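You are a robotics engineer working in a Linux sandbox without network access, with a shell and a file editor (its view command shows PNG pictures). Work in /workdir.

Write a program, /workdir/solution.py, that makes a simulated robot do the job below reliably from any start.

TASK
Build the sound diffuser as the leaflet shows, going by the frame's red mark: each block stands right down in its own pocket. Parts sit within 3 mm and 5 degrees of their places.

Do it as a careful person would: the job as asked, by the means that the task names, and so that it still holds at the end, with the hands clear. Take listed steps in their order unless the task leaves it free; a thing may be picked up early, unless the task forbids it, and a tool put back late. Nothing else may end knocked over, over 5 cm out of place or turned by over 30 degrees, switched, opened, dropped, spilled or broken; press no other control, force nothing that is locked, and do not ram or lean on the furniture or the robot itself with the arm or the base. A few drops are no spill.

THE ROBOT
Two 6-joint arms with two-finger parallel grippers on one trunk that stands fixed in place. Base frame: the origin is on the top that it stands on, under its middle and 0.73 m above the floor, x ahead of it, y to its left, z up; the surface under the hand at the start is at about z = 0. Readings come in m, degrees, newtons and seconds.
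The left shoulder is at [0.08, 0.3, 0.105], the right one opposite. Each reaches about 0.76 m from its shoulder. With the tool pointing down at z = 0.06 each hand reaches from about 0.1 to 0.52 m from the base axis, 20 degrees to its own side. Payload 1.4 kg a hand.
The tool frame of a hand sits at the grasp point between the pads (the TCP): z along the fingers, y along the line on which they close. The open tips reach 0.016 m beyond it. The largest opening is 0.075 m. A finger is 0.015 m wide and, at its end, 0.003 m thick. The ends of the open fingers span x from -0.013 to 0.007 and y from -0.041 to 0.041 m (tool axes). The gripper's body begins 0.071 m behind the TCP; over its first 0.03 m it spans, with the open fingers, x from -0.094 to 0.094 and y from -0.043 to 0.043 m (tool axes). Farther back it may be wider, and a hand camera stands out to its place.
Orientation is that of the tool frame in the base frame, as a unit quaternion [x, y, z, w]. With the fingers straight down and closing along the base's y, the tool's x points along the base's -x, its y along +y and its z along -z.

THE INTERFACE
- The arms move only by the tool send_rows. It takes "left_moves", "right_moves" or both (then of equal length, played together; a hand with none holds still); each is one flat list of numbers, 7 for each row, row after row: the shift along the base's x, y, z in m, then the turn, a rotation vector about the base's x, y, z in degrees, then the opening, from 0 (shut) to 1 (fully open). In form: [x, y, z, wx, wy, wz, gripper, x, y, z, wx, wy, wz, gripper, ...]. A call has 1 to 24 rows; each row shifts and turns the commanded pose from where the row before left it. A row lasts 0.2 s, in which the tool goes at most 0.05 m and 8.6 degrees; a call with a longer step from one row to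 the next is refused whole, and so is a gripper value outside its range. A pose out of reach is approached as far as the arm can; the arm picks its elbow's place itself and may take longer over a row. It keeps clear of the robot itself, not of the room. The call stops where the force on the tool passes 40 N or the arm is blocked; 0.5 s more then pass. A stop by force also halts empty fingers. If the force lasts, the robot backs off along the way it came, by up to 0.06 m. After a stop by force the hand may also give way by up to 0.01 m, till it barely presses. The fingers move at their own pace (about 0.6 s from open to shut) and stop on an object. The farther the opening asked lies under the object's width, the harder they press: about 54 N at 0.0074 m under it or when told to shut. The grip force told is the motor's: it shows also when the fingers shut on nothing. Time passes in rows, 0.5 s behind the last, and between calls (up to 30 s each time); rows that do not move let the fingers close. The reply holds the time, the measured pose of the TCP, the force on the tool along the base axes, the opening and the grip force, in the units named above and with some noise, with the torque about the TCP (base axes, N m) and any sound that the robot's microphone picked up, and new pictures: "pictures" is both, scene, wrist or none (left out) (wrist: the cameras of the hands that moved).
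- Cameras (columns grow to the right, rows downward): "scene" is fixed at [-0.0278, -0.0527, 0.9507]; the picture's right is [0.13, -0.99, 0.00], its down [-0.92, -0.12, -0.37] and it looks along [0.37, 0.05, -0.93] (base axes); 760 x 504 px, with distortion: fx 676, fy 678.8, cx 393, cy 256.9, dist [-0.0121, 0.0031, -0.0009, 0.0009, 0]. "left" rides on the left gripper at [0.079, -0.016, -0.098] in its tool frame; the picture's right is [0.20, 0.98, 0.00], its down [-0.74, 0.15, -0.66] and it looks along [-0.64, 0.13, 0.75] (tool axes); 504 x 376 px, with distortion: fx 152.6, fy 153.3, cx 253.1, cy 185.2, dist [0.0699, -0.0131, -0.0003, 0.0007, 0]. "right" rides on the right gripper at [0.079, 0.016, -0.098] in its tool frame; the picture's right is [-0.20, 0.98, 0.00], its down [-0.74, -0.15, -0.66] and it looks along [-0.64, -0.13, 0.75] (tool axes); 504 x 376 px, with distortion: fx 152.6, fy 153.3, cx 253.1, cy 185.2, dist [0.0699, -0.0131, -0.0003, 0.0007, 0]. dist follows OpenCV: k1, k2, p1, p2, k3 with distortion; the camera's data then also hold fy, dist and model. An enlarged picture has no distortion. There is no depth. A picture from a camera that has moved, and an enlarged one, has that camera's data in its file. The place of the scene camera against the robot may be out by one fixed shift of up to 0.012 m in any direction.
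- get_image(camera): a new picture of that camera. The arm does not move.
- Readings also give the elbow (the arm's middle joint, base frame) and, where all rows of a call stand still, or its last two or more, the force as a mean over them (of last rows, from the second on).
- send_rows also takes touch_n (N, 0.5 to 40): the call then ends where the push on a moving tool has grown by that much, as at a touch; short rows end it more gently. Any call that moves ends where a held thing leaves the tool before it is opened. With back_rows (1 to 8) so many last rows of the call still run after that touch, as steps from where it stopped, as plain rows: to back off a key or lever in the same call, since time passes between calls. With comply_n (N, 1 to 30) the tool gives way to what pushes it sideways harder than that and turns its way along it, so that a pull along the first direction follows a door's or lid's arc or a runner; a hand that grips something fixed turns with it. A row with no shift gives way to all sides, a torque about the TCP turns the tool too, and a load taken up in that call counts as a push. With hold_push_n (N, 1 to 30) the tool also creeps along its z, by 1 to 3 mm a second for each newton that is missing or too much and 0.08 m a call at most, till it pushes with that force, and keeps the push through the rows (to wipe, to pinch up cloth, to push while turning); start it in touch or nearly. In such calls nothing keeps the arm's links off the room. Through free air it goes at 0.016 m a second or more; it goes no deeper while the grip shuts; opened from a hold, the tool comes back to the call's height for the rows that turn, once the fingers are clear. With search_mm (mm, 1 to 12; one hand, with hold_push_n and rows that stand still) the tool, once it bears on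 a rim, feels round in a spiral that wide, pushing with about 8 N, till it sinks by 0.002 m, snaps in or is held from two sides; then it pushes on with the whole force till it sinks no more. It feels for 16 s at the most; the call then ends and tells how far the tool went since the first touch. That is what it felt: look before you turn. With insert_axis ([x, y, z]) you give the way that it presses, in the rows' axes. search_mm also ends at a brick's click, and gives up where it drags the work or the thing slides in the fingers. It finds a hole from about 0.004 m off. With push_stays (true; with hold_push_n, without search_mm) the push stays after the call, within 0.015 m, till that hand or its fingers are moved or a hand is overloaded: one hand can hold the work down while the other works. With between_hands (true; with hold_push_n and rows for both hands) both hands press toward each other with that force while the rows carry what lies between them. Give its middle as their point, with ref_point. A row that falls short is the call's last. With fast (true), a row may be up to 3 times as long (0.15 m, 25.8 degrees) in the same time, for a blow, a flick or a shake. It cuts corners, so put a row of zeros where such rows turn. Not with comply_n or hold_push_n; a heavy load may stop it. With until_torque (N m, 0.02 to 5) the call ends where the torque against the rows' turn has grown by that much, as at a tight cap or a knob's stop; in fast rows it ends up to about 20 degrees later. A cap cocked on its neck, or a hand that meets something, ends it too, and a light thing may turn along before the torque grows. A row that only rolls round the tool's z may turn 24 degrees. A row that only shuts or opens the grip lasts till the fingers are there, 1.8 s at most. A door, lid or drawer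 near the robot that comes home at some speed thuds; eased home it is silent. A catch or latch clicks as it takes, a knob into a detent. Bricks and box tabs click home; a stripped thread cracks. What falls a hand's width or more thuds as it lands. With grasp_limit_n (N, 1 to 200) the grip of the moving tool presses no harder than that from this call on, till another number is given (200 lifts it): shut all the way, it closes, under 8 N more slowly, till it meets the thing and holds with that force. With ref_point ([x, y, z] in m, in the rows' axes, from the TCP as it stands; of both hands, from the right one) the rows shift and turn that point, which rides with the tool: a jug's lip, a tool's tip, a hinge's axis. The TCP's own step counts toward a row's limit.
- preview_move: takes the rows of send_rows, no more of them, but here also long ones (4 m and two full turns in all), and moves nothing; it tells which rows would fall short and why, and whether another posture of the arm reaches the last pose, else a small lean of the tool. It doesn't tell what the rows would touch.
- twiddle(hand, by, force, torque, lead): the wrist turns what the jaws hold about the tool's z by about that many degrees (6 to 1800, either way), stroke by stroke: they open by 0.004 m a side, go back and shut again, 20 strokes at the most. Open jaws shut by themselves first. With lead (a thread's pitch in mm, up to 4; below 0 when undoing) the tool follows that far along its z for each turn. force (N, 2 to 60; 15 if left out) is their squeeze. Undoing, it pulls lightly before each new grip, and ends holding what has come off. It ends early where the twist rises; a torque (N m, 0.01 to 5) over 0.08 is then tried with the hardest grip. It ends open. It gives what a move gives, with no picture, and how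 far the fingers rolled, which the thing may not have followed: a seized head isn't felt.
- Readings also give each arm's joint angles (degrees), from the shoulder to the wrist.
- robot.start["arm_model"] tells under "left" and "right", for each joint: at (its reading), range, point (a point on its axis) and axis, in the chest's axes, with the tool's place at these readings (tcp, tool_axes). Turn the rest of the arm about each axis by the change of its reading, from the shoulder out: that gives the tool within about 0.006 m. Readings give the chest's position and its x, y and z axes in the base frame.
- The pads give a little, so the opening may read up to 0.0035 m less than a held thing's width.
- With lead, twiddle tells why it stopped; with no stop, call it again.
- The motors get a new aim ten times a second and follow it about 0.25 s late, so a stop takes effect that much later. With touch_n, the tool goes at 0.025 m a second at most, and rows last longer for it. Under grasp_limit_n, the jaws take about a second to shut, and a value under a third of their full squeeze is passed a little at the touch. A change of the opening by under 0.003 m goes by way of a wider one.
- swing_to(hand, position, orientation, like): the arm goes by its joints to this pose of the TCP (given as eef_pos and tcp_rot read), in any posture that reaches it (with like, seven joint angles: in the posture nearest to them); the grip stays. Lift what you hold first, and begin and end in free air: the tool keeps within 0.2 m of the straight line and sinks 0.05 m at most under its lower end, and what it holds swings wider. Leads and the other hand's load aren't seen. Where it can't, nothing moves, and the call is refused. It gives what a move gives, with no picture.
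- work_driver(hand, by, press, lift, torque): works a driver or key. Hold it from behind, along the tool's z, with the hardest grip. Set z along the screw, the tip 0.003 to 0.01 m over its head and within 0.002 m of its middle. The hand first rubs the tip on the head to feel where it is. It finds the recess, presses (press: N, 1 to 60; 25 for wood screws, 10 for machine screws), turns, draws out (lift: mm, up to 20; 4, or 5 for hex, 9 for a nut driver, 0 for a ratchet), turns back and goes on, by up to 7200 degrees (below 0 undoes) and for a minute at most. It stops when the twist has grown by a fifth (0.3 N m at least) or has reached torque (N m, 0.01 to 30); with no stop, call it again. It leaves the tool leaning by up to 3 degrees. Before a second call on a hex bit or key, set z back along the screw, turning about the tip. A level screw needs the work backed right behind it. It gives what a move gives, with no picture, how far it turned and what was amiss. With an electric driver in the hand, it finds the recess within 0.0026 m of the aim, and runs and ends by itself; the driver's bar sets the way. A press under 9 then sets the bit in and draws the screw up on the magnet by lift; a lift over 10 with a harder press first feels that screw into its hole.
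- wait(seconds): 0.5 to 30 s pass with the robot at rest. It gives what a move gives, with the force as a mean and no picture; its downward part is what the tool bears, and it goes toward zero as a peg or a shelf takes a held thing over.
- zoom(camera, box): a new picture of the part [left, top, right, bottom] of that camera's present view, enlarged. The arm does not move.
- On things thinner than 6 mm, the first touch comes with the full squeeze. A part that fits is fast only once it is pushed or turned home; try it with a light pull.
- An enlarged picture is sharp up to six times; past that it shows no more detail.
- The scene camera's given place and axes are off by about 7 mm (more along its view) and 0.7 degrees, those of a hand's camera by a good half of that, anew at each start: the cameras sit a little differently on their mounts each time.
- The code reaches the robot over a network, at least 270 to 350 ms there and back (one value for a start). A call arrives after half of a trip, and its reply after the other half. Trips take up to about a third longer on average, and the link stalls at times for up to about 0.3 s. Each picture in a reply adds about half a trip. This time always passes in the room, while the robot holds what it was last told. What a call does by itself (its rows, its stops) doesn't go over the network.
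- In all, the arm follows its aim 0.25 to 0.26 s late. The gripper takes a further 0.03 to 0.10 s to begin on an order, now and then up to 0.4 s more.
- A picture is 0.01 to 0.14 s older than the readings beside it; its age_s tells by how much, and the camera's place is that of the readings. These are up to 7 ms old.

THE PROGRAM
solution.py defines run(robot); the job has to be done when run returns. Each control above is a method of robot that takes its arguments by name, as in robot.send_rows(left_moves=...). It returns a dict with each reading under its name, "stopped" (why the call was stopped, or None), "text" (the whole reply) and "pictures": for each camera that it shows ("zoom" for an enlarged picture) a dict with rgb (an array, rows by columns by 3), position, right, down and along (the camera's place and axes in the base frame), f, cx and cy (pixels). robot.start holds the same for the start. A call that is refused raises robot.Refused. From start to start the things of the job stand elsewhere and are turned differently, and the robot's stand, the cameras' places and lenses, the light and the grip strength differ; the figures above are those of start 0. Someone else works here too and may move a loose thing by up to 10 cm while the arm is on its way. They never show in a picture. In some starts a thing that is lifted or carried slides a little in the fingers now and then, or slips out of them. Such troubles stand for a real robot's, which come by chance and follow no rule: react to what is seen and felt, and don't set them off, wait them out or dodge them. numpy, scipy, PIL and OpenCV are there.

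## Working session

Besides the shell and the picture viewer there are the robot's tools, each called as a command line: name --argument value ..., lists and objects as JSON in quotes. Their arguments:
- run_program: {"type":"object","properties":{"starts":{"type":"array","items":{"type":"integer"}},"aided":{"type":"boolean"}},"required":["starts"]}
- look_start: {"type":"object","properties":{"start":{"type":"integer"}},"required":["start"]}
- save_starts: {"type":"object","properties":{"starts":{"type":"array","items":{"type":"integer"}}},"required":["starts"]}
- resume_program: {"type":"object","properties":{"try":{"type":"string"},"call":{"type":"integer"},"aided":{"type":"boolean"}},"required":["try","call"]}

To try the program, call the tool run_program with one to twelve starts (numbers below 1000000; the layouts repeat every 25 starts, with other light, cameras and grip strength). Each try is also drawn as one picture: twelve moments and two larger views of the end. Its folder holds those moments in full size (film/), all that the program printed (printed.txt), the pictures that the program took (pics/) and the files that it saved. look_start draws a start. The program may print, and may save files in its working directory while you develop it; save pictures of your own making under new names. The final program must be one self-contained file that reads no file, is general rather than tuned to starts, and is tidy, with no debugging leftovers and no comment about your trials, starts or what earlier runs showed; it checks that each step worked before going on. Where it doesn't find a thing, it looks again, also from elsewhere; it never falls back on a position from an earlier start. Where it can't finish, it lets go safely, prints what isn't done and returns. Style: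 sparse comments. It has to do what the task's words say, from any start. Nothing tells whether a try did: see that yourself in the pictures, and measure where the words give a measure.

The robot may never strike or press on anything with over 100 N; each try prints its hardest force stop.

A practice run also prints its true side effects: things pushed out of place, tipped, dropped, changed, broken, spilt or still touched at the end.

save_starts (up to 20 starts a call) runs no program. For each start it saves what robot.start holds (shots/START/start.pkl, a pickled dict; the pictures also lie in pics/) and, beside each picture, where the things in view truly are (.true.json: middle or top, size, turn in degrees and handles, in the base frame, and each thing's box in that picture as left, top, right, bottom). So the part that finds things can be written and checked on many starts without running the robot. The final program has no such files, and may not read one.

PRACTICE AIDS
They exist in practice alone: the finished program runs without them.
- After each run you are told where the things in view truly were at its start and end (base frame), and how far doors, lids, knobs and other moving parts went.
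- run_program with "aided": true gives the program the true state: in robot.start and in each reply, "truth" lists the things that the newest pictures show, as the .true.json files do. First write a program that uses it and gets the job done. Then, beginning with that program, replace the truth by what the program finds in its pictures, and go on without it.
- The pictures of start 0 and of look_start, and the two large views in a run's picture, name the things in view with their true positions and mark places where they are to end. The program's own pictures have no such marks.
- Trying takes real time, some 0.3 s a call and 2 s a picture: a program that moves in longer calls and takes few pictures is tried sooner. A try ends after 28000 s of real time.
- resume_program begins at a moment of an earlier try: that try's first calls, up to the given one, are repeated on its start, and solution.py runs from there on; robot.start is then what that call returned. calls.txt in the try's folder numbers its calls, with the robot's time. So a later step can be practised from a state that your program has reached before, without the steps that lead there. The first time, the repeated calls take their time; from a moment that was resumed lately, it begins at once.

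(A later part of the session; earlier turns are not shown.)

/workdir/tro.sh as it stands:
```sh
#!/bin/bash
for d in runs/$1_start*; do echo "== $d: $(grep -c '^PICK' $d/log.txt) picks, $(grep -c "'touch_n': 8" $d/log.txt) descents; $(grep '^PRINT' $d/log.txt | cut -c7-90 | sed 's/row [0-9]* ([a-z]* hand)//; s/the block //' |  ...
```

run_program --starts '[41015,42020,43018,44023,45017,46004,47005,48006,49008,51009,52010,53013]'

```text
start 41015: the program ran to its end; ended at 698 s after 421 calls; force stops 0; side effects: none; picture: runs/036_start41015/film.png
truly, at the start (base frame, m): diffuser frame middle [0.335, 0.047, 0.016], turned -91.0 degrees; short block middle [0.201, -0.125, 0.015], turned 35.0 degrees; short block middle [0.112, 0.135, 0.015], turned -54.0 degrees; short block middle [0.442, 0.285, 0.015], turned -83.0 degrees; short block middle [0.364, 0.201, 0.015], turned -83.0 degrees; medium block middle [0.376, -0.16, 0.028], turned -155.0 degrees; medium block middle [0.175, -0.013, 0.028], turned -98.0 degrees; medium block middle [0.161, 0.284, 0.028], turned -78.0 degrees; medium block middle [0.329, -0.24, 0.028], turned -46.0 degrees; long block middle [0.469, -0.142, 0.04], turned -104.0 degrees; long block middle [0.293, 0.202, 0.04], turned -79.0 degrees; long block middle [0.297, 0.266, 0.04], turned -97.0 degrees; long block middle [0.412, -0.281, 0.04], turned -26.0 degrees; extra long block middle [0.493, -0.217, 0.053], turned -109.0 degrees; extra long block middle [0.473, 0.196, 0.053], turned -89.0 degrees; extra long block middle [0.369, 0.286, 0.053], turned -104.0 degrees
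truly, at the end (base frame, m): diffuser frame middle [0.335, 0.047, 0.016], turned -91.0 degrees; short block middle [0.265, 0.026, 0.033], turned -1.0 degrees; short block middle [0.313, 0.118, 0.033], turned -2.0 degrees; short block middle [0.357, -0.024, 0.033], turned -91.0 degrees; short block middle [0.406, 0.069, 0.033], turned -92.0 degrees; medium block middle [0.312, 0.024, 0.046], turned -91.0 degrees; medium block middle [0.359, 0.07, 0.046], turned -92.0 degrees; medium block middle [0.266, 0.119, 0.046], turned -91.0 degrees; medium block middle [0.404, -0.025, 0.046], turned -1.0 degrees; long block middle [0.31, -0.022, 0.058], turned -91.0 degrees; long block middle [0.265, 0.072, 0.058], turned -91.0 degrees; long block middle [0.407, 0.115, 0.058], turned -91.0 degrees; long block middle [0.358, 0.023, 0.058], turned -2.0 degrees; extra long block middle [0.405, 0.022, 0.071], turned -91.0 degrees; extra long block middle [0.264, -0.021, 0.071], turned -91.0 degrees; extra long block middle [0.36, 0.117, 0.071], turned -92.0 degrees
seated 16 calls 421 sim 697.8 real 902 cpu 62 troubles ['medium block: a block is not where it was']

start 42020: the program ran to its end; ended at 649 s after 396 calls; force stops 0; side effects: none; picture: runs/036_start42020/film.png
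truly, at the start (base frame, m): diffuser frame middle [0.28, -0.369, 0.016], turned -102.0 degrees; short block middle [0.083, -0.529, 0.015], turned -18.0 degrees; short block middle [0.164, -0.2, 0.015], turned -87.0 degrees; short block middle [0.381, -0.057, 0.015], turned -98.0 degrees; short block middle [0.452, -0.275, 0.015], turned -94.0 degrees; medium block middle [0.376, -0.55, 0.028], turned -80.0 degrees; medium block middle [0.301, -0.553, 0.028], turned -84.0 degrees; medium block middle [0.202, -0.131, 0.028], turned -36.0 degrees; medium block middle [0.256, -0.655, 0.028], turned -112.0 degrees; long block middle [0.446, -0.477, 0.04], turned -91.0 degrees; long block middle [0.309, -0.199, 0.04], turned -97.0 degrees; long block middle [0.302, -0.109, 0.04], turned -93.0 degrees; long block middle [0.369, -0.687, 0.04], turned 137.0 degrees; extra long block middle [0.468, -0.621, 0.053], turned -91.0 degrees; extra long block middle [0.176, -0.617, 0.053], turned -120.0 degrees; extra long block middle [0.456, -0.203, 0.053], turned -111.0 degrees
truly, at the end (base frame, m): diffuser frame middle [0.28, -0.369, 0.016], turned -102.0 degrees; short block middle [0.271, -0.296, 0.033], turned 78.0 degrees; short block middle [0.206, -0.378, 0.033], turned 168.0 degrees; short block middle [0.288, -0.443, 0.033], turned 168.0 degrees; short block middle [0.353, -0.361, 0.033], turned -102.0 degrees; medium block middle [0.308, -0.351, 0.046], turned -12.0 degrees; medium block middle [0.225, -0.287, 0.046], turned -12.0 degrees; medium block middle [0.334, -0.452, 0.046], turned -102.0 degrees; medium block middle [0.252, -0.387, 0.046], turned -102.0 degrees; long block middle [0.363, -0.315, 0.058], turned -102.0 degrees; long block middle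 [0.216, -0.332, 0.058], turned -102.0 degrees; long block middle [0.242, -0.434, 0.058], turned 168.0 degrees; long block middle [0.298, -0.397, 0.058], turned 168.0 degrees; extra long block middle [0.317, -0.306, 0.071], turned -102.0 degrees; extra long block middle [0.197, -0.424, 0.071], turned -102.0 degrees; extra long block middle [0.262, -0.342, 0.071], turned -102.0 degrees
seated 16 calls 396 sim 648.5 real 885 cpu 63 troubles []

start 43018: the program ran to its end; ended at 638 s after 392 calls; force stops 0; side effects: none; picture: runs/036_start43018/film.png
truly, at the start (base frame, m): diffuser frame middle [0.301, -0.374, 0.016], turned -87.0 degrees; short block middle [0.164, -0.557, 0.015], turned -109.0 degrees; short block middle [0.204, -0.22, 0.015], turned -97.0 degrees; short block middle [0.456, -0.118, 0.015], turned -90.0 degrees; short block middle [0.44, -0.21, 0.015], turned 66.0 degrees; medium block middle [0.384, -0.541, 0.028], turned -92.0 degrees; medium block middle [0.289, -0.528, 0.028], turned -106.0 degrees; medium block middle [0.122, -0.128, 0.028], turned -119.0 degrees; medium block middle [0.305, -0.62, 0.028], turned -106.0 degrees; long block middle [0.474, -0.401, 0.04], turned -75.0 degrees; long block middle [0.306, -0.211, 0.04], turned -76.0 degrees; long block middle [0.295, -0.1, 0.04], turned -108.0 degrees; long block middle [0.395, -0.62, 0.04], turned -152.0 degrees; extra long block middle [0.479, -0.653, 0.053], turned -82.0 degrees; extra long block middle [0.083, -0.464, 0.053], turned 50.0 degrees; extra long block middle [0.467, -0.299, 0.053], turned 24.0 degrees
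truly, at the end (base frame, m): diffuser frame middle [0.301, -0.374, 0.016], turned -87.0 degrees; short block middle [0.327, -0.443, 0.033], turned -87.0 degrees; short block middle [0.232, -0.4, 0.033], turned -177.0 degrees; short block middle [0.37, -0.348, 0.033], turned -87.0 degrees; short block middle [0.275, -0.305, 0.033], turned 92.0 degrees; medium block middle [0.279, -0.398, 0.046], turned -88.0 degrees; medium block middle [0.375, -0.441, 0.046], turned -88.0 degrees; medium block middle [0.323, -0.35, 0.046], turned -177.0 degrees; medium block middle [0.228, -0.307, 0.046], turned -88.0 degrees; long block middle [0.23, -0.354, 0.058], turned -87.0 degrees; long block middle [0.368, -0.301, 0.058], turned -87.0 degrees; long block middle [0.281, -0.445, 0.058], turned -178.0 degrees; long block middle [0.326, -0.396, 0.058], turned -88.0 degrees; extra long block middle [0.277, -0.351, 0.071], turned -88.0 degrees; extra long block middle [0.235, -0.447, 0.071], turned 93.0 degrees; extra long block middle [0.373, -0.394, 0.071], turned 3.0 degrees
seated 16 calls 392 sim 637.6 real 857 cpu 61 troubles []

start 44023: the program ran to its end; ended at 871 s after 518 calls; force stops 0; side effects: none; picture: runs/036_start44023/film.png
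truly, at the start (base frame, m): diffuser frame middle [0.278, -0.309, 0.016], turned -93.0 degrees; short block middle [0.069, -0.474, 0.015], turned -65.0 degrees; short block middle [0.16, -0.107, 0.015], turned -111.0 degrees; short block middle [0.375, -0.072, 0.015], turned -77.0 degrees; short block middle [0.328, -0.155, 0.015], turned -91.0 degrees; medium block middle [0.321, -0.464, 0.028], turned -100.0 degrees; medium block middle [0.188, -0.469, 0.028], turned -80.0 degrees; medium block middle [0.069, -0.095, 0.028], turned -35.0 degrees; medium block middle [0.244, -0.594, 0.028], turned -100.0 degrees; long block middle [0.408, -0.462, 0.04], turned -85.0 degrees; long block middle [0.246, -0.157, 0.04], turned -80.0 degrees; long block middle [0.212, -0.039, 0.04], turned -101.0 degrees; long block middle [0.311, -0.57, 0.04], turned -87.0 degrees; extra long block middle [0.45, -0.553, 0.053], turned -104.0 degrees; extra long block middle [0.172, -0.6, 0.053], turned -76.0 degrees; extra long block middle [0.396, -0.147, 0.053], turned 19.0 degrees
truly, at the end (base frame, m): diffuser frame middle [0.311, -0.312, 0.016], turned -87.0 degrees; short block middle [0.243, -0.339, 0.033], turned 3.0 degrees; short block middle [0.338, -0.381, 0.033], turned -177.0 degrees; short block middle [0.284, -0.243, 0.033], turned -87.0 degrees; short block middle [0.38, -0.285, 0.033], turned -87.0 degrees; medium block middle [0.289, -0.336, 0.046], turned -87.0 degrees; medium block middle [0.237, -0.245, 0.046], turned 3.0 degrees; medium block middle [0.333, -0.287, 0.046], turned -177.0 degrees; medium block middle [0.385, -0.378, 0.046], turned -87.0 degrees; long block middle [0.336, -0.335, 0.058], turned -87.0 degrees; long block middle [0.24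, -0.292, 0.058], turned -87.0 degrees; long block middle [0.295, -0.383, 0.061], turned -177.0 degrees; long block middle [0.377, -0.238, 0.058], turned 3.0 degrees; extra long block middle [0.268, -0.541, 0.021], turned 159.0 degrees; extra long block middle [0.331, -0.241, 0.071], turned 3.0 degrees; extra long block middle [0.382, -0.332, 0.071], turned 3.0 degrees
seated 15 calls 518 sim 870.3 real 1213 cpu 105 troubles ['extra long block: it has slid in the fingers', 'extra long block: the block does not go in', 'extra long block: the block is not seen in the hand', 'extra long block: it has slid in the fingers', 'extra long block: the block is not seen in the hand']

start 45017: the program ran to its end; ended at 770 s after 450 calls; force stops 0; side effects: none; picture: runs/036_start45017/film.png
truly, at the start (base frame, m): diffuser frame middle [0.319, -0.066, 0.016], turned -90.0 degrees; short block middle [0.215, -0.217, 0.015], turned 22.0 degrees; short block middle [0.154, -0.021, 0.015], turned -85.0 degrees; short block middle [0.491, 0.193, 0.015], turned -92.0 degrees; short block middle [0.368, 0.088, 0.015], turned -89.0 degrees; medium block middle [0.463, -0.142, 0.028], turned -98.0 degrees; medium block middle [0.164, -0.142, 0.028], turned -120.0 degrees; medium block middle [0.118, 0.154, 0.028], turned -55.0 degrees; medium block middle [0.301, -0.223, 0.028], turned -79.0 degrees; long block middle [0.471, -0.27, 0.04], turned -90.0 degrees; long block middle [0.294, 0.102, 0.04], turned -105.0 degrees; long block middle [0.304, 0.192, 0.04], turned -102.0 degrees; long block middle [0.375, -0.303, 0.04], turned -103.0 degrees; extra long block middle [0.428, -0.375, 0.053], turned -86.0 degrees; extra long block middle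 [0.217, -0.325, 0.053], turned -76.0 degrees; extra long block middle [0.448, 0.084, 0.053], turned -140.0 degrees
truly, at the end (base frame, m): diffuser frame middle [0.319, -0.066, 0.016], turned -90.0 degrees; short block middle [0.389, -0.043, 0.033], turned 0.0 degrees; short block middle [0.249, -0.089, 0.033], turned -90.0 degrees; short block middle [0.297, 0.012, 0.041], turned -90.0 degrees; short block middle [0.342, -0.136, 0.033], turned -91.0 degrees; medium block middle [0.342, -0.043, 0.046], turned -90.0 degrees; medium block middle [0.389, -0.137, 0.046], turned 180.0 degrees; medium block middle [0.25, 0.004, 0.046], turned 180.0 degrees; medium block middle [0.295, -0.089, 0.046], turned -90.0 degrees; long block middle [0.25, -0.042, 0.058], turned 0.0 degrees; long block middle [0.39, 0.003, 0.058], turned -90.0 degrees; long block middle [0.342, -0.089, 0.058], turned -91.0 degrees; long block middle [0.296, -0.137, 0.058], turned -90.0 degrees; extra long block middle [0.389, -0.09, 0.071], turned 0.0 degrees; extra long block middle [0.343, 0.004, 0.071], turned 0.0 degrees; extra long block middle [0.296, -0.042, 0.071], turned 180.0 degrees
seated 16 calls 450 sim 770.1 real 962 cpu 70 troubles ['short block: stopped in row 23 (left hand): the held t', 'long block: it has slid in the fingers', 'extra long block: stopped in row 7 (left hand): the he']

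start 46004: the program ran to its end; ended at 691 s after 413 calls; force stops 0; side effects: none; picture: runs/036_start46004/film.png
truly, at the start (base frame, m): diffuser frame middle [0.323, -0.07, 0.016], turned -90.0 degrees; short block middle [0.168, -0.228, 0.015], turned -81.0 degrees; short block middle [0.107, 0.029, 0.015], turned -116.0 degrees; short block middle [0.496, 0.184, 0.015], turned -98.0 degrees; short block middle [0.387, 0.088, 0.015], turned -85.0 degrees; medium block middle [0.366, -0.234, 0.028], turned -93.0 degrees; medium block middle [0.256, -0.227, 0.028], turned -76.0 degrees; medium block middle [0.105, 0.118, 0.028], turned -90.0 degrees; medium block middle [0.274, -0.303, 0.028], turned -45.0 degrees; long block middle [0.444, -0.258, 0.04], turned 158.0 degrees; long block middle [0.31, 0.107, 0.04], turned -85.0 degrees; long block middle [0.281, 0.193, 0.04], turned -99.0 degrees; long block middle [0.388, -0.385, 0.04], turned 138.0 degrees; extra long block middle [0.467, -0.335, 0.053], turned -94.0 degrees; extra long block middle [0.172, -0.332, 0.053], turned -84.0 degrees; extra long block middle [0.458, 0.08, 0.053], turned 142.0 degrees
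truly, at the end (base frame, m): diffuser frame middle [0.323, -0.07, 0.016], turned -90.0 degrees; short block middle [0.393, -0.047, 0.033], turned -90.0 degrees; short block middle [0.299, 0.0, 0.033], turned -180.0 degrees; short block middle [0.253, -0.093, 0.033], turned 180.0 degrees; short block middle [0.346, -0.14, 0.033], turned -90.0 degrees; medium block middle [0.393, -0.14, 0.046], turned -90.0 degrees; medium block middle [0.252, 0.0, 0.046], turned 0.0 degrees; medium block middle [0.346, -0.046, 0.046], turned -90.0 degrees; medium block middle [0.3, -0.093, 0.046], turned 0.0 degrees; long block middle [0.299, -0.14, 0.058], turned 180.0 degrees; long block middle [0.393, 0.0, 0.058], turned -90.0 degrees; long block middle [0.346, -0.093, 0.058], turned -90.0 degrees; long block middle [0.253, -0.047, 0.058], turned -180.0 degrees; extra long block middle [0.393, -0.093, 0.071], turned -90.0 degrees; extra long block middle [0.253, -0.14, 0.071], turned 0.0 degrees; extra long block middle [0.299, -0.047, 0.071], turned 179.0 degrees
seated 16 calls 413 sim 690.8 real 899 cpu 64 troubles ['extra long block: it has slid in the fingers']

start 47005: the program ran to its end; ended at 638 s after 392 calls; force stops 0; side effects: none; picture: runs/036_start47005/film.png
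truly, at the start (base frame, m): diffuser frame middle [0.322, 0.035, 0.016], turned -89.0 degrees; short block middle [0.112, -0.081, 0.015], turned -104.0 degrees; short block middle [0.166, 0.098, 0.015], turned -10.0 degrees; short block middle [0.449, 0.298, 0.015], turned 163.0 degrees; short block middle [0.39, 0.211, 0.015], turned -73.0 degrees; medium block middle [0.378, -0.161, 0.028], turned -77.0 degrees; medium block middle [0.305, -0.118, 0.028], turned -97.0 degrees; medium block middle [0.184, 0.312, 0.028], turned -167.0 degrees; medium block middle [0.253, -0.255, 0.028], turned -104.0 degrees; long block middle [0.466, -0.158, 0.04], turned 49.0 degrees; long block middle [0.315, 0.213, 0.04], turned -89.0 degrees; long block middle [0.289, 0.299, 0.04], turned -116.0 degrees; long block middle [0.4, -0.241, 0.04], turned -155.0 degrees; extra long block middle [0.473, -0.231, 0.053], turned -59.0 degrees; extra long block middle [0.152, -0.194, 0.053], turned -95.0 degrees; extra long block middle [0.475, 0.158, 0.053], turned -30.0 degrees
truly, at the end (base frame, m): diffuser frame middle [0.322, 0.035, 0.016], turned -89.0 degrees; short block middle [0.253, 0.01, 0.033], turned -89.0 degrees; short block middle [0.393, 0.06, 0.033], turned 1.0 degrees; short block middle [0.347, -0.035, 0.033], turned 91.0 degrees; short block middle [0.298, 0.105, 0.033], turned -89.0 degrees; medium block middle [0.251, 0.104, 0.046], turned 1.0 degrees; medium block middle [0.394, -0.033, 0.046], turned -89.0 degrees; medium block middle [0.299, 0.011, 0.046], turned 91.0 degrees; medium block middle [0.345, 0.059, 0.046], turned -89.0 degrees; long block middle [0.346, 0.012, 0.058], turned 91.0 degrees; long block middle [0.391, 0.107, 0.058], turned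 -89.0 degrees; long block middle [0.3, -0.035, 0.058], turned -179.0 degrees; long block middle [0.252, 0.057, 0.058], turned -89.0 degrees; extra long block middle [0.299, 0.058, 0.071], turned 1.0 degrees; extra long block middle [0.254, -0.036, 0.071], turned -89.0 degrees; extra long block middle [0.393, 0.013, 0.071], turned 1.0 degrees
seated 16 calls 392 sim 637.7 real 846 cpu 57 troubles []

start 48006: the program ran to its end; ended at 835 s after 498 calls; force stops 0; side effects: none; picture: runs/036_start48006/film.png
truly, at the start (base frame, m): diffuser frame middle [0.338, 0.021, 0.016], turned -88.0 degrees; short block middle [0.154, -0.098, 0.015], turned 77.0 degrees; short block middle [0.184, 0.114, 0.015], turned -97.0 degrees; short block middle [0.463, 0.273, 0.015], turned -101.0 degrees; short block middle [0.364, 0.189, 0.015], turned -141.0 degrees; medium block middle [0.368, -0.167, 0.028], turned -81.0 degrees; medium block middle [0.296, -0.158, 0.028], turned -112.0 degrees; medium block middle [0.231, 0.296, 0.028], turned -89.0 degrees; medium block middle [0.266, -0.234, 0.028], turned 91.0 degrees; long block middle [0.448, -0.127, 0.04], turned -84.0 degrees; long block middle [0.284, 0.198, 0.04], turned -75.0 degrees; long block middle [0.303, 0.314, 0.04], turned -75.0 degrees; long block middle [0.406, -0.257, 0.04], turned -27.0 degrees; extra long block middle [0.489, -0.203, 0.053], turned -108.0 degrees; extra long block middle [0.186, -0.204, 0.053], turned -96.0 degrees; extra long block middle [0.438, 0.175, 0.053], turned 118.0 degrees
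truly, at the end (base frame, m): diffuser frame middle [0.338, 0.021, 0.016], turned -88.0 degrees; short block middle [0.363, -0.048, 0.033], turned 92.0 degrees; short block middle [0.268, -0.005, 0.033], turned -88.0 degrees; short block middle [0.312, 0.091, 0.033], turned -88.0 degrees; short block middle [0.407, 0.047, 0.033], turned -178.0 degrees; medium block middle [0.36, 0.046, 0.046], turned -88.0 degrees; medium block middle [0.265, 0.089, 0.046], turned 1.0 degrees; medium block middle [0.316, -0.003, 0.046], turned -178.0 degrees; medium block middle [0.41, -0.046, 0.046], turned 92.0 degrees; long block middle [0.362, -0.001, 0.058], turned -88.0 degrees; long block middle [0.405, 0.094, 0.058], turned -88.0 degrees; long block middle [0.267, 0.042, 0.058], turned -178.0 degrees; long block middle [0.317, -0.049, 0.058], turned 2.0 degrees; extra long block middle [0.314, 0.044, 0.071], turned -88.0 degrees; extra long block middle [0.27, -0.051, 0.071], turned -88.0 degrees; extra long block middle [0.359, 0.092, 0.071], turned 92.0 degrees
seated 16 calls 498 sim 834.6 real 1058 cpu 91 troubles ['short block: it has slid in the fingers', 'short block: stopped in row 1 (left hand): the held th', 'medium block: a block is not where it was']

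start 49008: the program ran to its end; ended at 778 s after 473 calls; force stops 0; side effects: none; picture: runs/036_start49008/film.png
truly, at the start (base frame, m): diffuser frame middle [0.322, -0.058, 0.016], turned -91.0 degrees; short block middle [0.09, -0.101, 0.015], turned 86.0 degrees; short block middle [0.211, 0.097, 0.015], turned -115.0 degrees; short block middle [0.454, 0.197, 0.015], turned 11.0 degrees; short block middle [0.353, 0.09, 0.015], turned -78.0 degrees; medium block middle [0.374, -0.213, 0.028], turned -105.0 degrees; medium block middle [0.299, -0.201, 0.028], turned -88.0 degrees; medium block middle [0.132, 0.184, 0.028], turned 128.0 degrees; medium block middle [0.345, -0.28, 0.028], turned -101.0 degrees; long block middle [0.457, -0.225, 0.04], turned 74.0 degrees; long block middle [0.289, 0.086, 0.04], turned -89.0 degrees; long block middle [0.303, 0.202, 0.04], turned -80.0 degrees; long block middle [0.378, -0.358, 0.04], turned -128.0 degrees; extra long block middle [0.477, -0.308, 0.053], turned -51.0 degrees; extra long block middle [0.215, -0.353, 0.053], turned -120.0 degrees; extra long block middle [0.448, 0.099, 0.053], turned -84.0 degrees
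truly, at the end (base frame, m): diffuser frame middle [0.322, -0.058, 0.016], turned -91.0 degrees; short block middle [0.301, 0.013, 0.033], turned 89.0 degrees; short block middle [0.393, -0.037, 0.033], turned 179.0 degrees; short block middle [0.344, -0.129, 0.033], turned -1.0 degrees; short block middle [0.252, -0.08, 0.033], turned -91.0 degrees; medium block middle [0.298, -0.081, 0.046], turned -91.0 degrees; medium block middle [0.254, 0.013, 0.046], turned -1.0 degrees; medium block middle [0.346, -0.035, 0.046], turned 89.0 degrees; medium block middle [0.391, -0.13, 0.046], turned -91.0 degrees; long block middle [0.394, 0.01, 0.058], turned 88.0 degrees; long block middle [0.253, -0.033, 0.058], turned -91.0 degrees; long block middle [0.345, -0.082, 0.058], turned -91.0 degrees; long block middle [0.298, -0.128, 0.058], turned -92.0 degrees; extra long block middle [0.392, -0.084, 0.071], turned -2.0 degrees; extra long block middle [0.251, -0.127, 0.071], turned -91.0 degrees; extra long block middle [0.3, -0.035, 0.071], turned -91.0 degrees
seated 16 calls 473 sim 777.9 real 1016 cpu 91 troubles []

start 51009: the program ran to its end; ended at 780 s after 471 calls; force stops 0; side effects: none; picture: runs/036_start51009/film.png
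truly, at the start (base frame, m): diffuser frame middle [0.351, 0.03, 0.016], turned -86.0 degrees; short block middle [0.089, -0.087, 0.015], turned -3.0 degrees; short block middle [0.154, 0.121, 0.015], turned -117.0 degrees; short block middle [0.466, 0.291, 0.015], turned -85.0 degrees; short block middle [0.396, 0.187, 0.015], turned -81.0 degrees; medium block middle [0.381, -0.126, 0.028], turned -106.0 degrees; medium block middle [0.263, -0.126, 0.028], turned -83.0 degrees; medium block middle [0.147, 0.208, 0.028], turned 95.0 degrees; medium block middle [0.312, -0.22, 0.028], turned -65.0 degrees; long block middle [0.466, -0.182, 0.04], turned -93.0 degrees; long block middle [0.295, 0.191, 0.04], turned -83.0 degrees; long block middle [0.312, 0.302, 0.04], turned -110.0 degrees; long block middle [0.38, -0.233, 0.04], turned -100.0 degrees; extra long block middle [0.464, -0.244, 0.053], turned -77.0 degrees; extra long block middle [0.227, -0.249, 0.053], turned -117.0 degrees; extra long block middle [0.465, 0.213, 0.053], turned -96.0 degrees
truly, at the end (base frame, m): diffuser frame middle [0.351, 0.03, 0.016], turned -86.0 degrees; short block middle [0.282, 0.002, 0.033], turned 3.0 degrees; short block middle [0.419, 0.058, 0.033], turned -86.0 degrees; short block middle [0.323, 0.099, 0.033], turned -86.0 degrees; short block middle [0.379, -0.038, 0.033], turned -86.0 degrees; medium block middle [0.425, -0.035, 0.046], turned -86.0 degrees; medium block middle [0.373, 0.054, 0.046], turned -86.0 degrees; medium block middle [0.329, 0.005, 0.046], turned 93.0 degrees; medium block middle [0.277, 0.096, 0.046], turned 4.0 degrees; long block middle [0.28, 0.049, 0.058], turned -86.0 degrees; long block middle [0.417, 0.104, 0.058], turned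 -87.0 degrees; long block middle [0.376, 0.008, 0.058], turned 4.0 degrees; long block middle [0.332, -0.041, 0.058], turned -86.0 degrees; extra long block middle [0.37, 0.102, 0.071], turned 3.0 degrees; extra long block middle [0.422, 0.011, 0.071], turned -86.0 degrees; extra long block middle [0.326, 0.052, 0.071], turned -87.0 degrees
seated 16 calls 471 sim 780.1 real 1030 cpu 75 troubles ['long block: stopped in row 9 (left hand): the held thi']

start 52010: the program ran to its end; ended at 664 s after 401 calls; force stops 0; side effects: none; picture: runs/036_start52010/film.png
truly, at the start (base frame, m): diffuser frame middle [0.311, 0.03, 0.016], turned -92.0 degrees; short block middle [0.186, -0.154, 0.015], turned -82.0 degrees; short block middle [0.099, 0.071, 0.015], turned -74.0 degrees; short block middle [0.381, 0.368, 0.015], turned 155.0 degrees; short block middle [0.38, 0.184, 0.015], turned -101.0 degrees; medium block middle [0.386, -0.123, 0.028], turned 97.0 degrees; medium block middle [0.285, -0.144, 0.028], turned -87.0 degrees; medium block middle [0.148, 0.22, 0.028], turned 66.0 degrees; medium block middle [0.335, -0.23, 0.028], turned -109.0 degrees; long block middle [0.469, -0.063, 0.04], turned 179.0 degrees; long block middle [0.3, 0.178, 0.04], turned -77.0 degrees; long block middle [0.306, 0.267, 0.04], turned -98.0 degrees; long block middle [0.456, -0.162, 0.04], turned -109.0 degrees; extra long block middle [0.487, -0.244, 0.053], turned -122.0 degrees; extra long block middle [0.09, -0.095, 0.053], turned -88.0 degrees; extra long block middle [0.476, 0.165, 0.053], turned -100.0 degrees
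truly, at the end (base frame, m): diffuser frame middle [0.311, 0.03, 0.016], turned -92.0 degrees; short block middle [0.332, -0.041, 0.033], turned -93.0 degrees; short block middle [0.24, 0.009, 0.033], turned -92.0 degrees; short block middle [0.382, 0.051, 0.033], turned 88.0 degrees; short block middle [0.29, 0.101, 0.033], turned -93.0 degrees; medium block middle [0.287, 0.008, 0.046], turned 88.0 degrees; medium block middle [0.378, -0.044, 0.046], turned -92.0 degrees; medium block middle [0.244, 0.102, 0.046], turned 178.0 degrees; medium block middle [0.335, 0.052, 0.046], turned -92.0 degrees; long block middle [0.333, 0.006, 0.058], turned 178.0 degrees; long block middle [0.285, -0.039, 0.058], turned -92.0 degrees; long block middle [0.384, 0.097, 0.058], turned -92.0 degrees; long block middle [0.241, 0.056, 0.058], turned -92.0 degrees; extra long block middle [0.38, 0.004, 0.071], turned -92.0 degrees; extra long block middle [0.238, -0.038, 0.071], turned -92.0 degrees; extra long block middle [0.337, 0.099, 0.071], turned -93.0 degrees
seated 16 calls 401 sim 664.0 real 847 cpu 60 troubles []

start 53013: the program ran to its end; ended at 690 s after 433 calls; force stops 0; side effects: none; picture: runs/036_start53013/film.png
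truly, at the start (base frame, m): diffuser frame middle [0.309, 0.047, 0.016], turned -93.0 degrees; short block middle [0.239, -0.123, 0.015], turned -79.0 degrees; short block middle [0.127, 0.13, 0.015], turned -118.0 degrees; short block middle [0.449, 0.278, 0.015], turned -115.0 degrees; short block middle [0.376, 0.214, 0.015], turned -90.0 degrees; medium block middle [0.391, -0.145, 0.028], turned -79.0 degrees; medium block middle [0.318, -0.133, 0.028], turned -103.0 degrees; medium block middle [0.181, 0.308, 0.028], turned 14.0 degrees; medium block middle [0.262, -0.205, 0.028], turned -115.0 degrees; long block middle [0.471, -0.146, 0.04], turned -102.0 degrees; long block middle [0.314, 0.199, 0.04], turned -89.0 degrees; long block middle [0.317, 0.282, 0.04], turned 76.0 degrees; long block middle [0.387, -0.212, 0.04], turned -94.0 degrees; extra long block middle [0.431, -0.275, 0.053], turned -87.0 degrees; extra long block middle [0.126, -0.161, 0.053], turned -102.0 degrees; extra long block middle [0.466, 0.19, 0.053], turned -19.0 degrees
truly, at the end (base frame, m): diffuser frame middle [0.309, 0.047, 0.016], turned -93.0 degrees; short block middle [0.239, 0.027, 0.033], turned -93.0 degrees; short block middle [0.329, -0.025, 0.033], turned -93.0 degrees; short block middle [0.29, 0.118, 0.033], turned 178.0 degrees; short block middle [0.381, 0.067, 0.033], turned -93.0 degrees; medium block middle [0.243, 0.12, 0.046], turned -3.0 degrees; medium block middle [0.376, -0.027, 0.046], turned -93.0 degrees; medium block middle [0.285, 0.024, 0.046], turned -93.0 degrees; medium block middle [0.333, 0.069, 0.046], turned -93.0 degrees; long block middle [0.24, 0.073, 0.058], turned -93.0 degrees; long block middle [0.331, 0.022, 0.058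], turned -93.0 degrees; long block middle [0.283, -0.022, 0.058], turned -3.0 degrees; long block middle [0.383, 0.113, 0.058], turned -3.0 degrees; extra long block middle [0.236, -0.02, 0.071], turned -2.0 degrees; extra long block middle [0.336, 0.115, 0.071], turned -3.0 degrees; extra long block middle [0.287, 0.071, 0.071], turned -3.0 degrees
seated 16 calls 433 sim 690.3 real 945 cpu 62 troubles ['short block: a block is not where it was', 'short block: the block is not made out']
```

```bash
cd /workdir && ./tro.sh 036; grep -n -E "^(PICK|PLACE|PRINT|SEARCH|FORGET|SEATED|FOUND|DETOUR|FIND)" runs/036_start45017/log.txt | cut -c1-150 | head -24
```

```text
== runs/036_start41015: 17 picks, 18 descents; 1 medium block: a block is not where it was;1 All sixteen blocks stand in their pockets.;
== runs/036_start42020: 16 picks, 17 descents; 1 All sixteen blocks stand in their pockets.;
== runs/036_start43018: 16 picks, 16 descents; 1 All sixteen blocks stand in their pockets.;
== runs/036_start44023: 17 picks, 15 descents; 18 extra long block: is not seen in the hand;2 extra long block: it has slid in the fingers;1 extra long block: the frame was not where it had been;1 extra long block: does not go in;1 Blocks that are not in their pockets: extra long;
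== runs/036_start45017: 17 picks, 17 descents; 1 short block: stopped in : the held thing left the tool; the comman;1 long block: it has slid in the fingers;1 extra long block: stopped in : the held thing left the tool; the co;1 All sixteen blocks stand in their pockets.;
== runs/036_start46004: 16 picks, 17 descents; 1 extra long block: it has slid in the fingers;1 All sixteen blocks stand in their pockets.;
== runs/036_start47005: 16 picks, 16 descents; 1 All sixteen blocks stand in their pockets.;
== runs/036_start48006: 19 picks, 20 descents; 1 short block: stopped in : the held thing left the tool; the command;1 short block: it has slid in the fingers;1 medium block: a block is not where it was;1 All sixteen blocks stand in their pockets.;
== runs/036_start49008: 17 picks, 18 descents; 1 All sixteen blocks stand in their pockets.;
== runs/036_start51009: 19 picks, 16 descents; 1 long block: stopped in : the held thing left the tool; the commande;1 All sixteen blocks stand in their pockets.;
== runs/036_start52010: 16 picks, 16 descents; 1 All sixteen blocks stand in their pockets.;
== runs/036_start53013: 18 picks, 17 descents; 1 short block: is not made out;1 short block: a block is not where it was;1 All sixteen blocks stand in their pockets.;
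5:FIND FRAME ()
69:SEARCH None
75:FOUND 15 faint [[368.0, 155.0, 52.0]] leaflets [[456.0, 454.0], [513.0, -70.0]]
80:FOUND 15 faint [[367.0, 156.0, 52.0]] leaflets [[456.0, 454.0], [513.0, -70.0]]
85:FOUND 16 faint [] leaflets [[456.0, 454.0], [513.0, -70.0]]
86:PICK left b0 [145.0, -19.0, 15.0] lean 0 q [-67.0, 19.0, 104.0, 57.0, 1.0, -74.0] cost 0.2 cpu 23
96:PLACE (3, 2) q [-59.0, 43.0, 62.0, 75.0, 1.0, -60.0] cost 1.7
118:SEATED b0 True [0.5, 0.1, -0.3] [0.0, 0.1]
119:PICK right b3 [206.0, -217.0, 15.0] lean 0 q [45.0, -20.0, 140.0, 53.0, -0.0, -70.0] cost 0.2 cpu 26
130:PLACE (0, 1) q [44.0, 37.0, 70.0, 67.0, -0.0, -50.0] cost 1.7
153:SEATED b3 True [0.3, -0.1, -0.2] [0.0, -0.0]
154:PICK left b1 [484.0, 192.0, 15.0] lean 10 q [-15.0, 42.0, 68.0, 69.0, 10.0, 76.0] cost 1.3 cpu 28
166:PLACE (2, 0) q [-52.0, 24.0, 91.0, 57.0, 7.0, 37.0] cost 2.1
169:PRINT short block: stopped in row 23 (left hand): the held thing left the tool; the commanded pose is now the measured one
170:FORGET b1 [288.0, 4.0, 69.0]
173:SEARCH [0.28797592 0.00389901 0.06929393]
183:SEATED b1 True [1.7, -0.1, -0.0] [-0.0, 0.0]
184:FOUND 16 faint [] leaflets [[456.0, 454.0], [513.0, -70.0]]
185:PICK right b2 [360.0, 88.0, 15.0] lean 20 q [52.0, 42.0, 66.0, 51.0, -13.0, -41.0] cost 3.8 cpu 32
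198:PLACE (1, 3) q [29.0, 5.0, 114.0, 46.0, -17.0, -63.0] cost 1.5
232:SEATED b2 True [0.4, 0.0, -0.3] [0.1, 0.0]
233:PICK right b7 [454.0, -143.0, 27.0] lean 10 q [22.0, 32.0, 78.0, 56.0, 5.0, 26.0] cost 0.0 cpu 36
243:PLACE (1, 1) q [44.0, 21.0, 90.0, 56.0, 7.0, 40.0] cost 0
268:SEATED b7 True [0.4, -0.2, -0.4] [0.0, -0.0]
```

```bash
cd /workdir && grep -n -E "^(PICK|PLACE|PRINT|SEARCH|FORGET|SEATED|FOUND|DETOUR|FIND)" runs/036_start44023/log.txt | cut -c1-150 | tail -62
```

```text
476:PLACE (0, 0) q [12.0, 2.0, 108.0, 57.0, 3.0, 11.0] cost 0
502:SEATED b9 True [-0.2, 0.4, -0.2] [-0.1, 0.0]
503:PICK right b11 [392.0, -458.0, 40.0] lean 0 q [-22.0, 29.0, 77.0, 69.0, 2.0, -32.0] cost 0.2 cpu 79
513:PLACE (1, 2) q [-6.0, -1.0, 111.0, 66.0, 1.0, -7.0] cost 0.8
537:SEATED b11 True [0.4, -0.2, -0.2] [0.0, 0.1]
538:PICK right b15 [434.0, -549.0, 53.0] lean 10 q [-33.0, 43.0, 50.0, 74.0, -1.0, -23.0] cost 0.0 cpu 82
550:PLACE (3, 3) q [-27.0, -29.0, 125.0, 71.0, -2.0, -28.0] cost 0
558:PRINT extra long block: it has slid in the fingers
559:PLACE (3, 3) q [-32.0, -37.0, 134.0, 67.0, -5.0, -34.0] cost 0
578:PRINT extra long block: the block does not go in
579:PLACE (1, 0) q [18.0, -16.0, 123.0, 55.0, 5.0, 15.0] cost 0.4
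584:PRINT extra long block: the block is not seen in the hand
585:PLACE (0, 2) q [-7.0, -9.0, 118.0, 53.0, -0.0, -9.0] cost 1.9
592:PRINT extra long block: it has slid in the fingers
593:PLACE (3, 3) q [-35.0, -39.0, 136.0, 68.0, -5.0, -37.0] cost 3
613:PRINT extra long block: the block is not seen in the hand
614:PLACE [290.0, -495.0, 52.0] q [-40.0, -3.0, 118.0, 48.0, 1.0, -5.0] cost 0.0
619:PRINT extra long block: the block is not seen in the hand
620:PLACE (1, 0) q [18.0, -18.0, 126.0, 56.0, 5.0, 15.0] cost 3.5
625:PRINT extra long block: the block is not seen in the hand
626:PLACE (1, 0) q [18.0, -18.0, 126.0, 56.0, 5.0, 15.0] cost 6.5
631:PRINT extra long block: the block is not seen in the hand
632:PLACE (3, 3) q [-35.0, -39.0, 136.0, 68.0, -5.0, -37.0] cost 6
637:PRINT extra long block: the block is not seen in the hand
638:PLACE [290.0, -495.0, 52.0] q [-44.0, -2.0, 117.0, 50.0, -5.0, -38.0] cost 0.0
643:PRINT extra long block: the block is not seen in the hand
644:PLACE (3, 3) q [-35.0, -39.0, 136.0, 68.0, -5.0, -37.0] cost 9
649:PRINT extra long block: the block is not seen in the hand
650:PLACE (1, 0) q [18.0, -18.0, 126.0, 56.0, 5.0, 15.0] cost 9.5
655:PRINT extra long block: the block is not seen in the hand
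656:PLACE (1, 0) q [18.0, -18.0, 126.0, 56.0, 5.0, 15.0] cost 12.5
661:PRINT extra long block: the block is not seen in the hand
662:PLACE [290.0, -495.0, 52.0] q [-34.0, 2.0, 113.0, 55.0, 13.0, 60.0] cost 0.0
667:PRINT extra long block: the block is not seen in the hand
668:PLACE (3, 3) q [-35.0, -39.0, 136.0, 68.0, -5.0, -37.0] cost 12
673:PRINT extra long block: the block is not seen in the hand
674:PLACE (3, 3) q [-35.0, -39.0, 136.0, 68.0, -5.0, -37.0] cost 15
679:PRINT extra long block: the block is not seen in the hand
680:PLACE (1, 0) q [18.0, -18.0, 126.0, 56.0, 5.0, 15.0] cost 15.5
685:PRINT extra long block: the block is not seen in the hand
686:PLACE [290.0, -495.0, 52.0] q [-37.0, -2.0, 117.0, 50.0, 8.0, 27.0] cost 0.0
691:PRINT extra long block: the block is not seen in the hand
692:PLACE [250.0, -535.0, 52.0] q [-47.0, -2.0, 117.0, 50.0, 8.0, 27.0] cost 0.3
697:PRINT extra long block: the block is not seen in the hand
698:PLACE [210.0, -495.0, 52.0] q [-48.0, -15.0, 128.0, 52.0, 9.0, 28.0] cost 0.6
703:PRINT extra long block: the block is not seen in the hand
704:PLACE [250.0, -535.0, 52.0] q [-45.0, 2.0, 113.0, 55.0, 13.0, 60.0] cost 0.3
709:PRINT extra long block: the block is not seen in the hand
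712:FORGET b15 [249.0, -536.0, 54.0]
714:PICK right b14 [292.0, -82.0, 53.0] lean 10 q [44.0, 9.0, 98.0, 62.0, -7.0, -50.0] cost 0.0 cpu 97
724:PLACE (3, 3) q [-27.0, -29.0, 125.0, 71.0, -2.0, -28.0] cost 0
733:FIND FRAME (array([ 0.26188958, -0.30429903,  0.00073175]),)
739:PRINT extra long block: the frame was not where it had been
740:PLACE (2, 1) q [4.0, -14.0, 116.0, 64.0, 1.0, -2.0] cost 0
766:SEATED b14 True [-0.0, 0.2, 0.2] [0.0, 0.0]
767:PICK right b12 [155.0, -595.0, 53.0] lean 10 q [-72.0, 7.0, 100.0, 59.0, 3.0, -0.0] cost 0.0 cpu 102
777:PLACE (1, 0) q [14.0, -3.0, 107.0, 62.0, 3.0, 7.0] cost 0
803:SEATED b12 True [0.5, 0.2, 0.1] [0.1, -0.0]
804:PICK right b13 [90.0, 4.0, 53.0] lean 10 q [84.0, 6.0, 101.0, 58.0, -0.0, -4.0] cost 0.0 cpu 104
814:PLACE (0, 2) q [-5.0, 6.0, 97.0, 62.0, 0.0, -11.0] cost 0
840:SEATED b13 True [0.4, 0.1, 0.0] [0.0, -0.0]
842:PRINT Blocks that are not in their pockets: extra long
```

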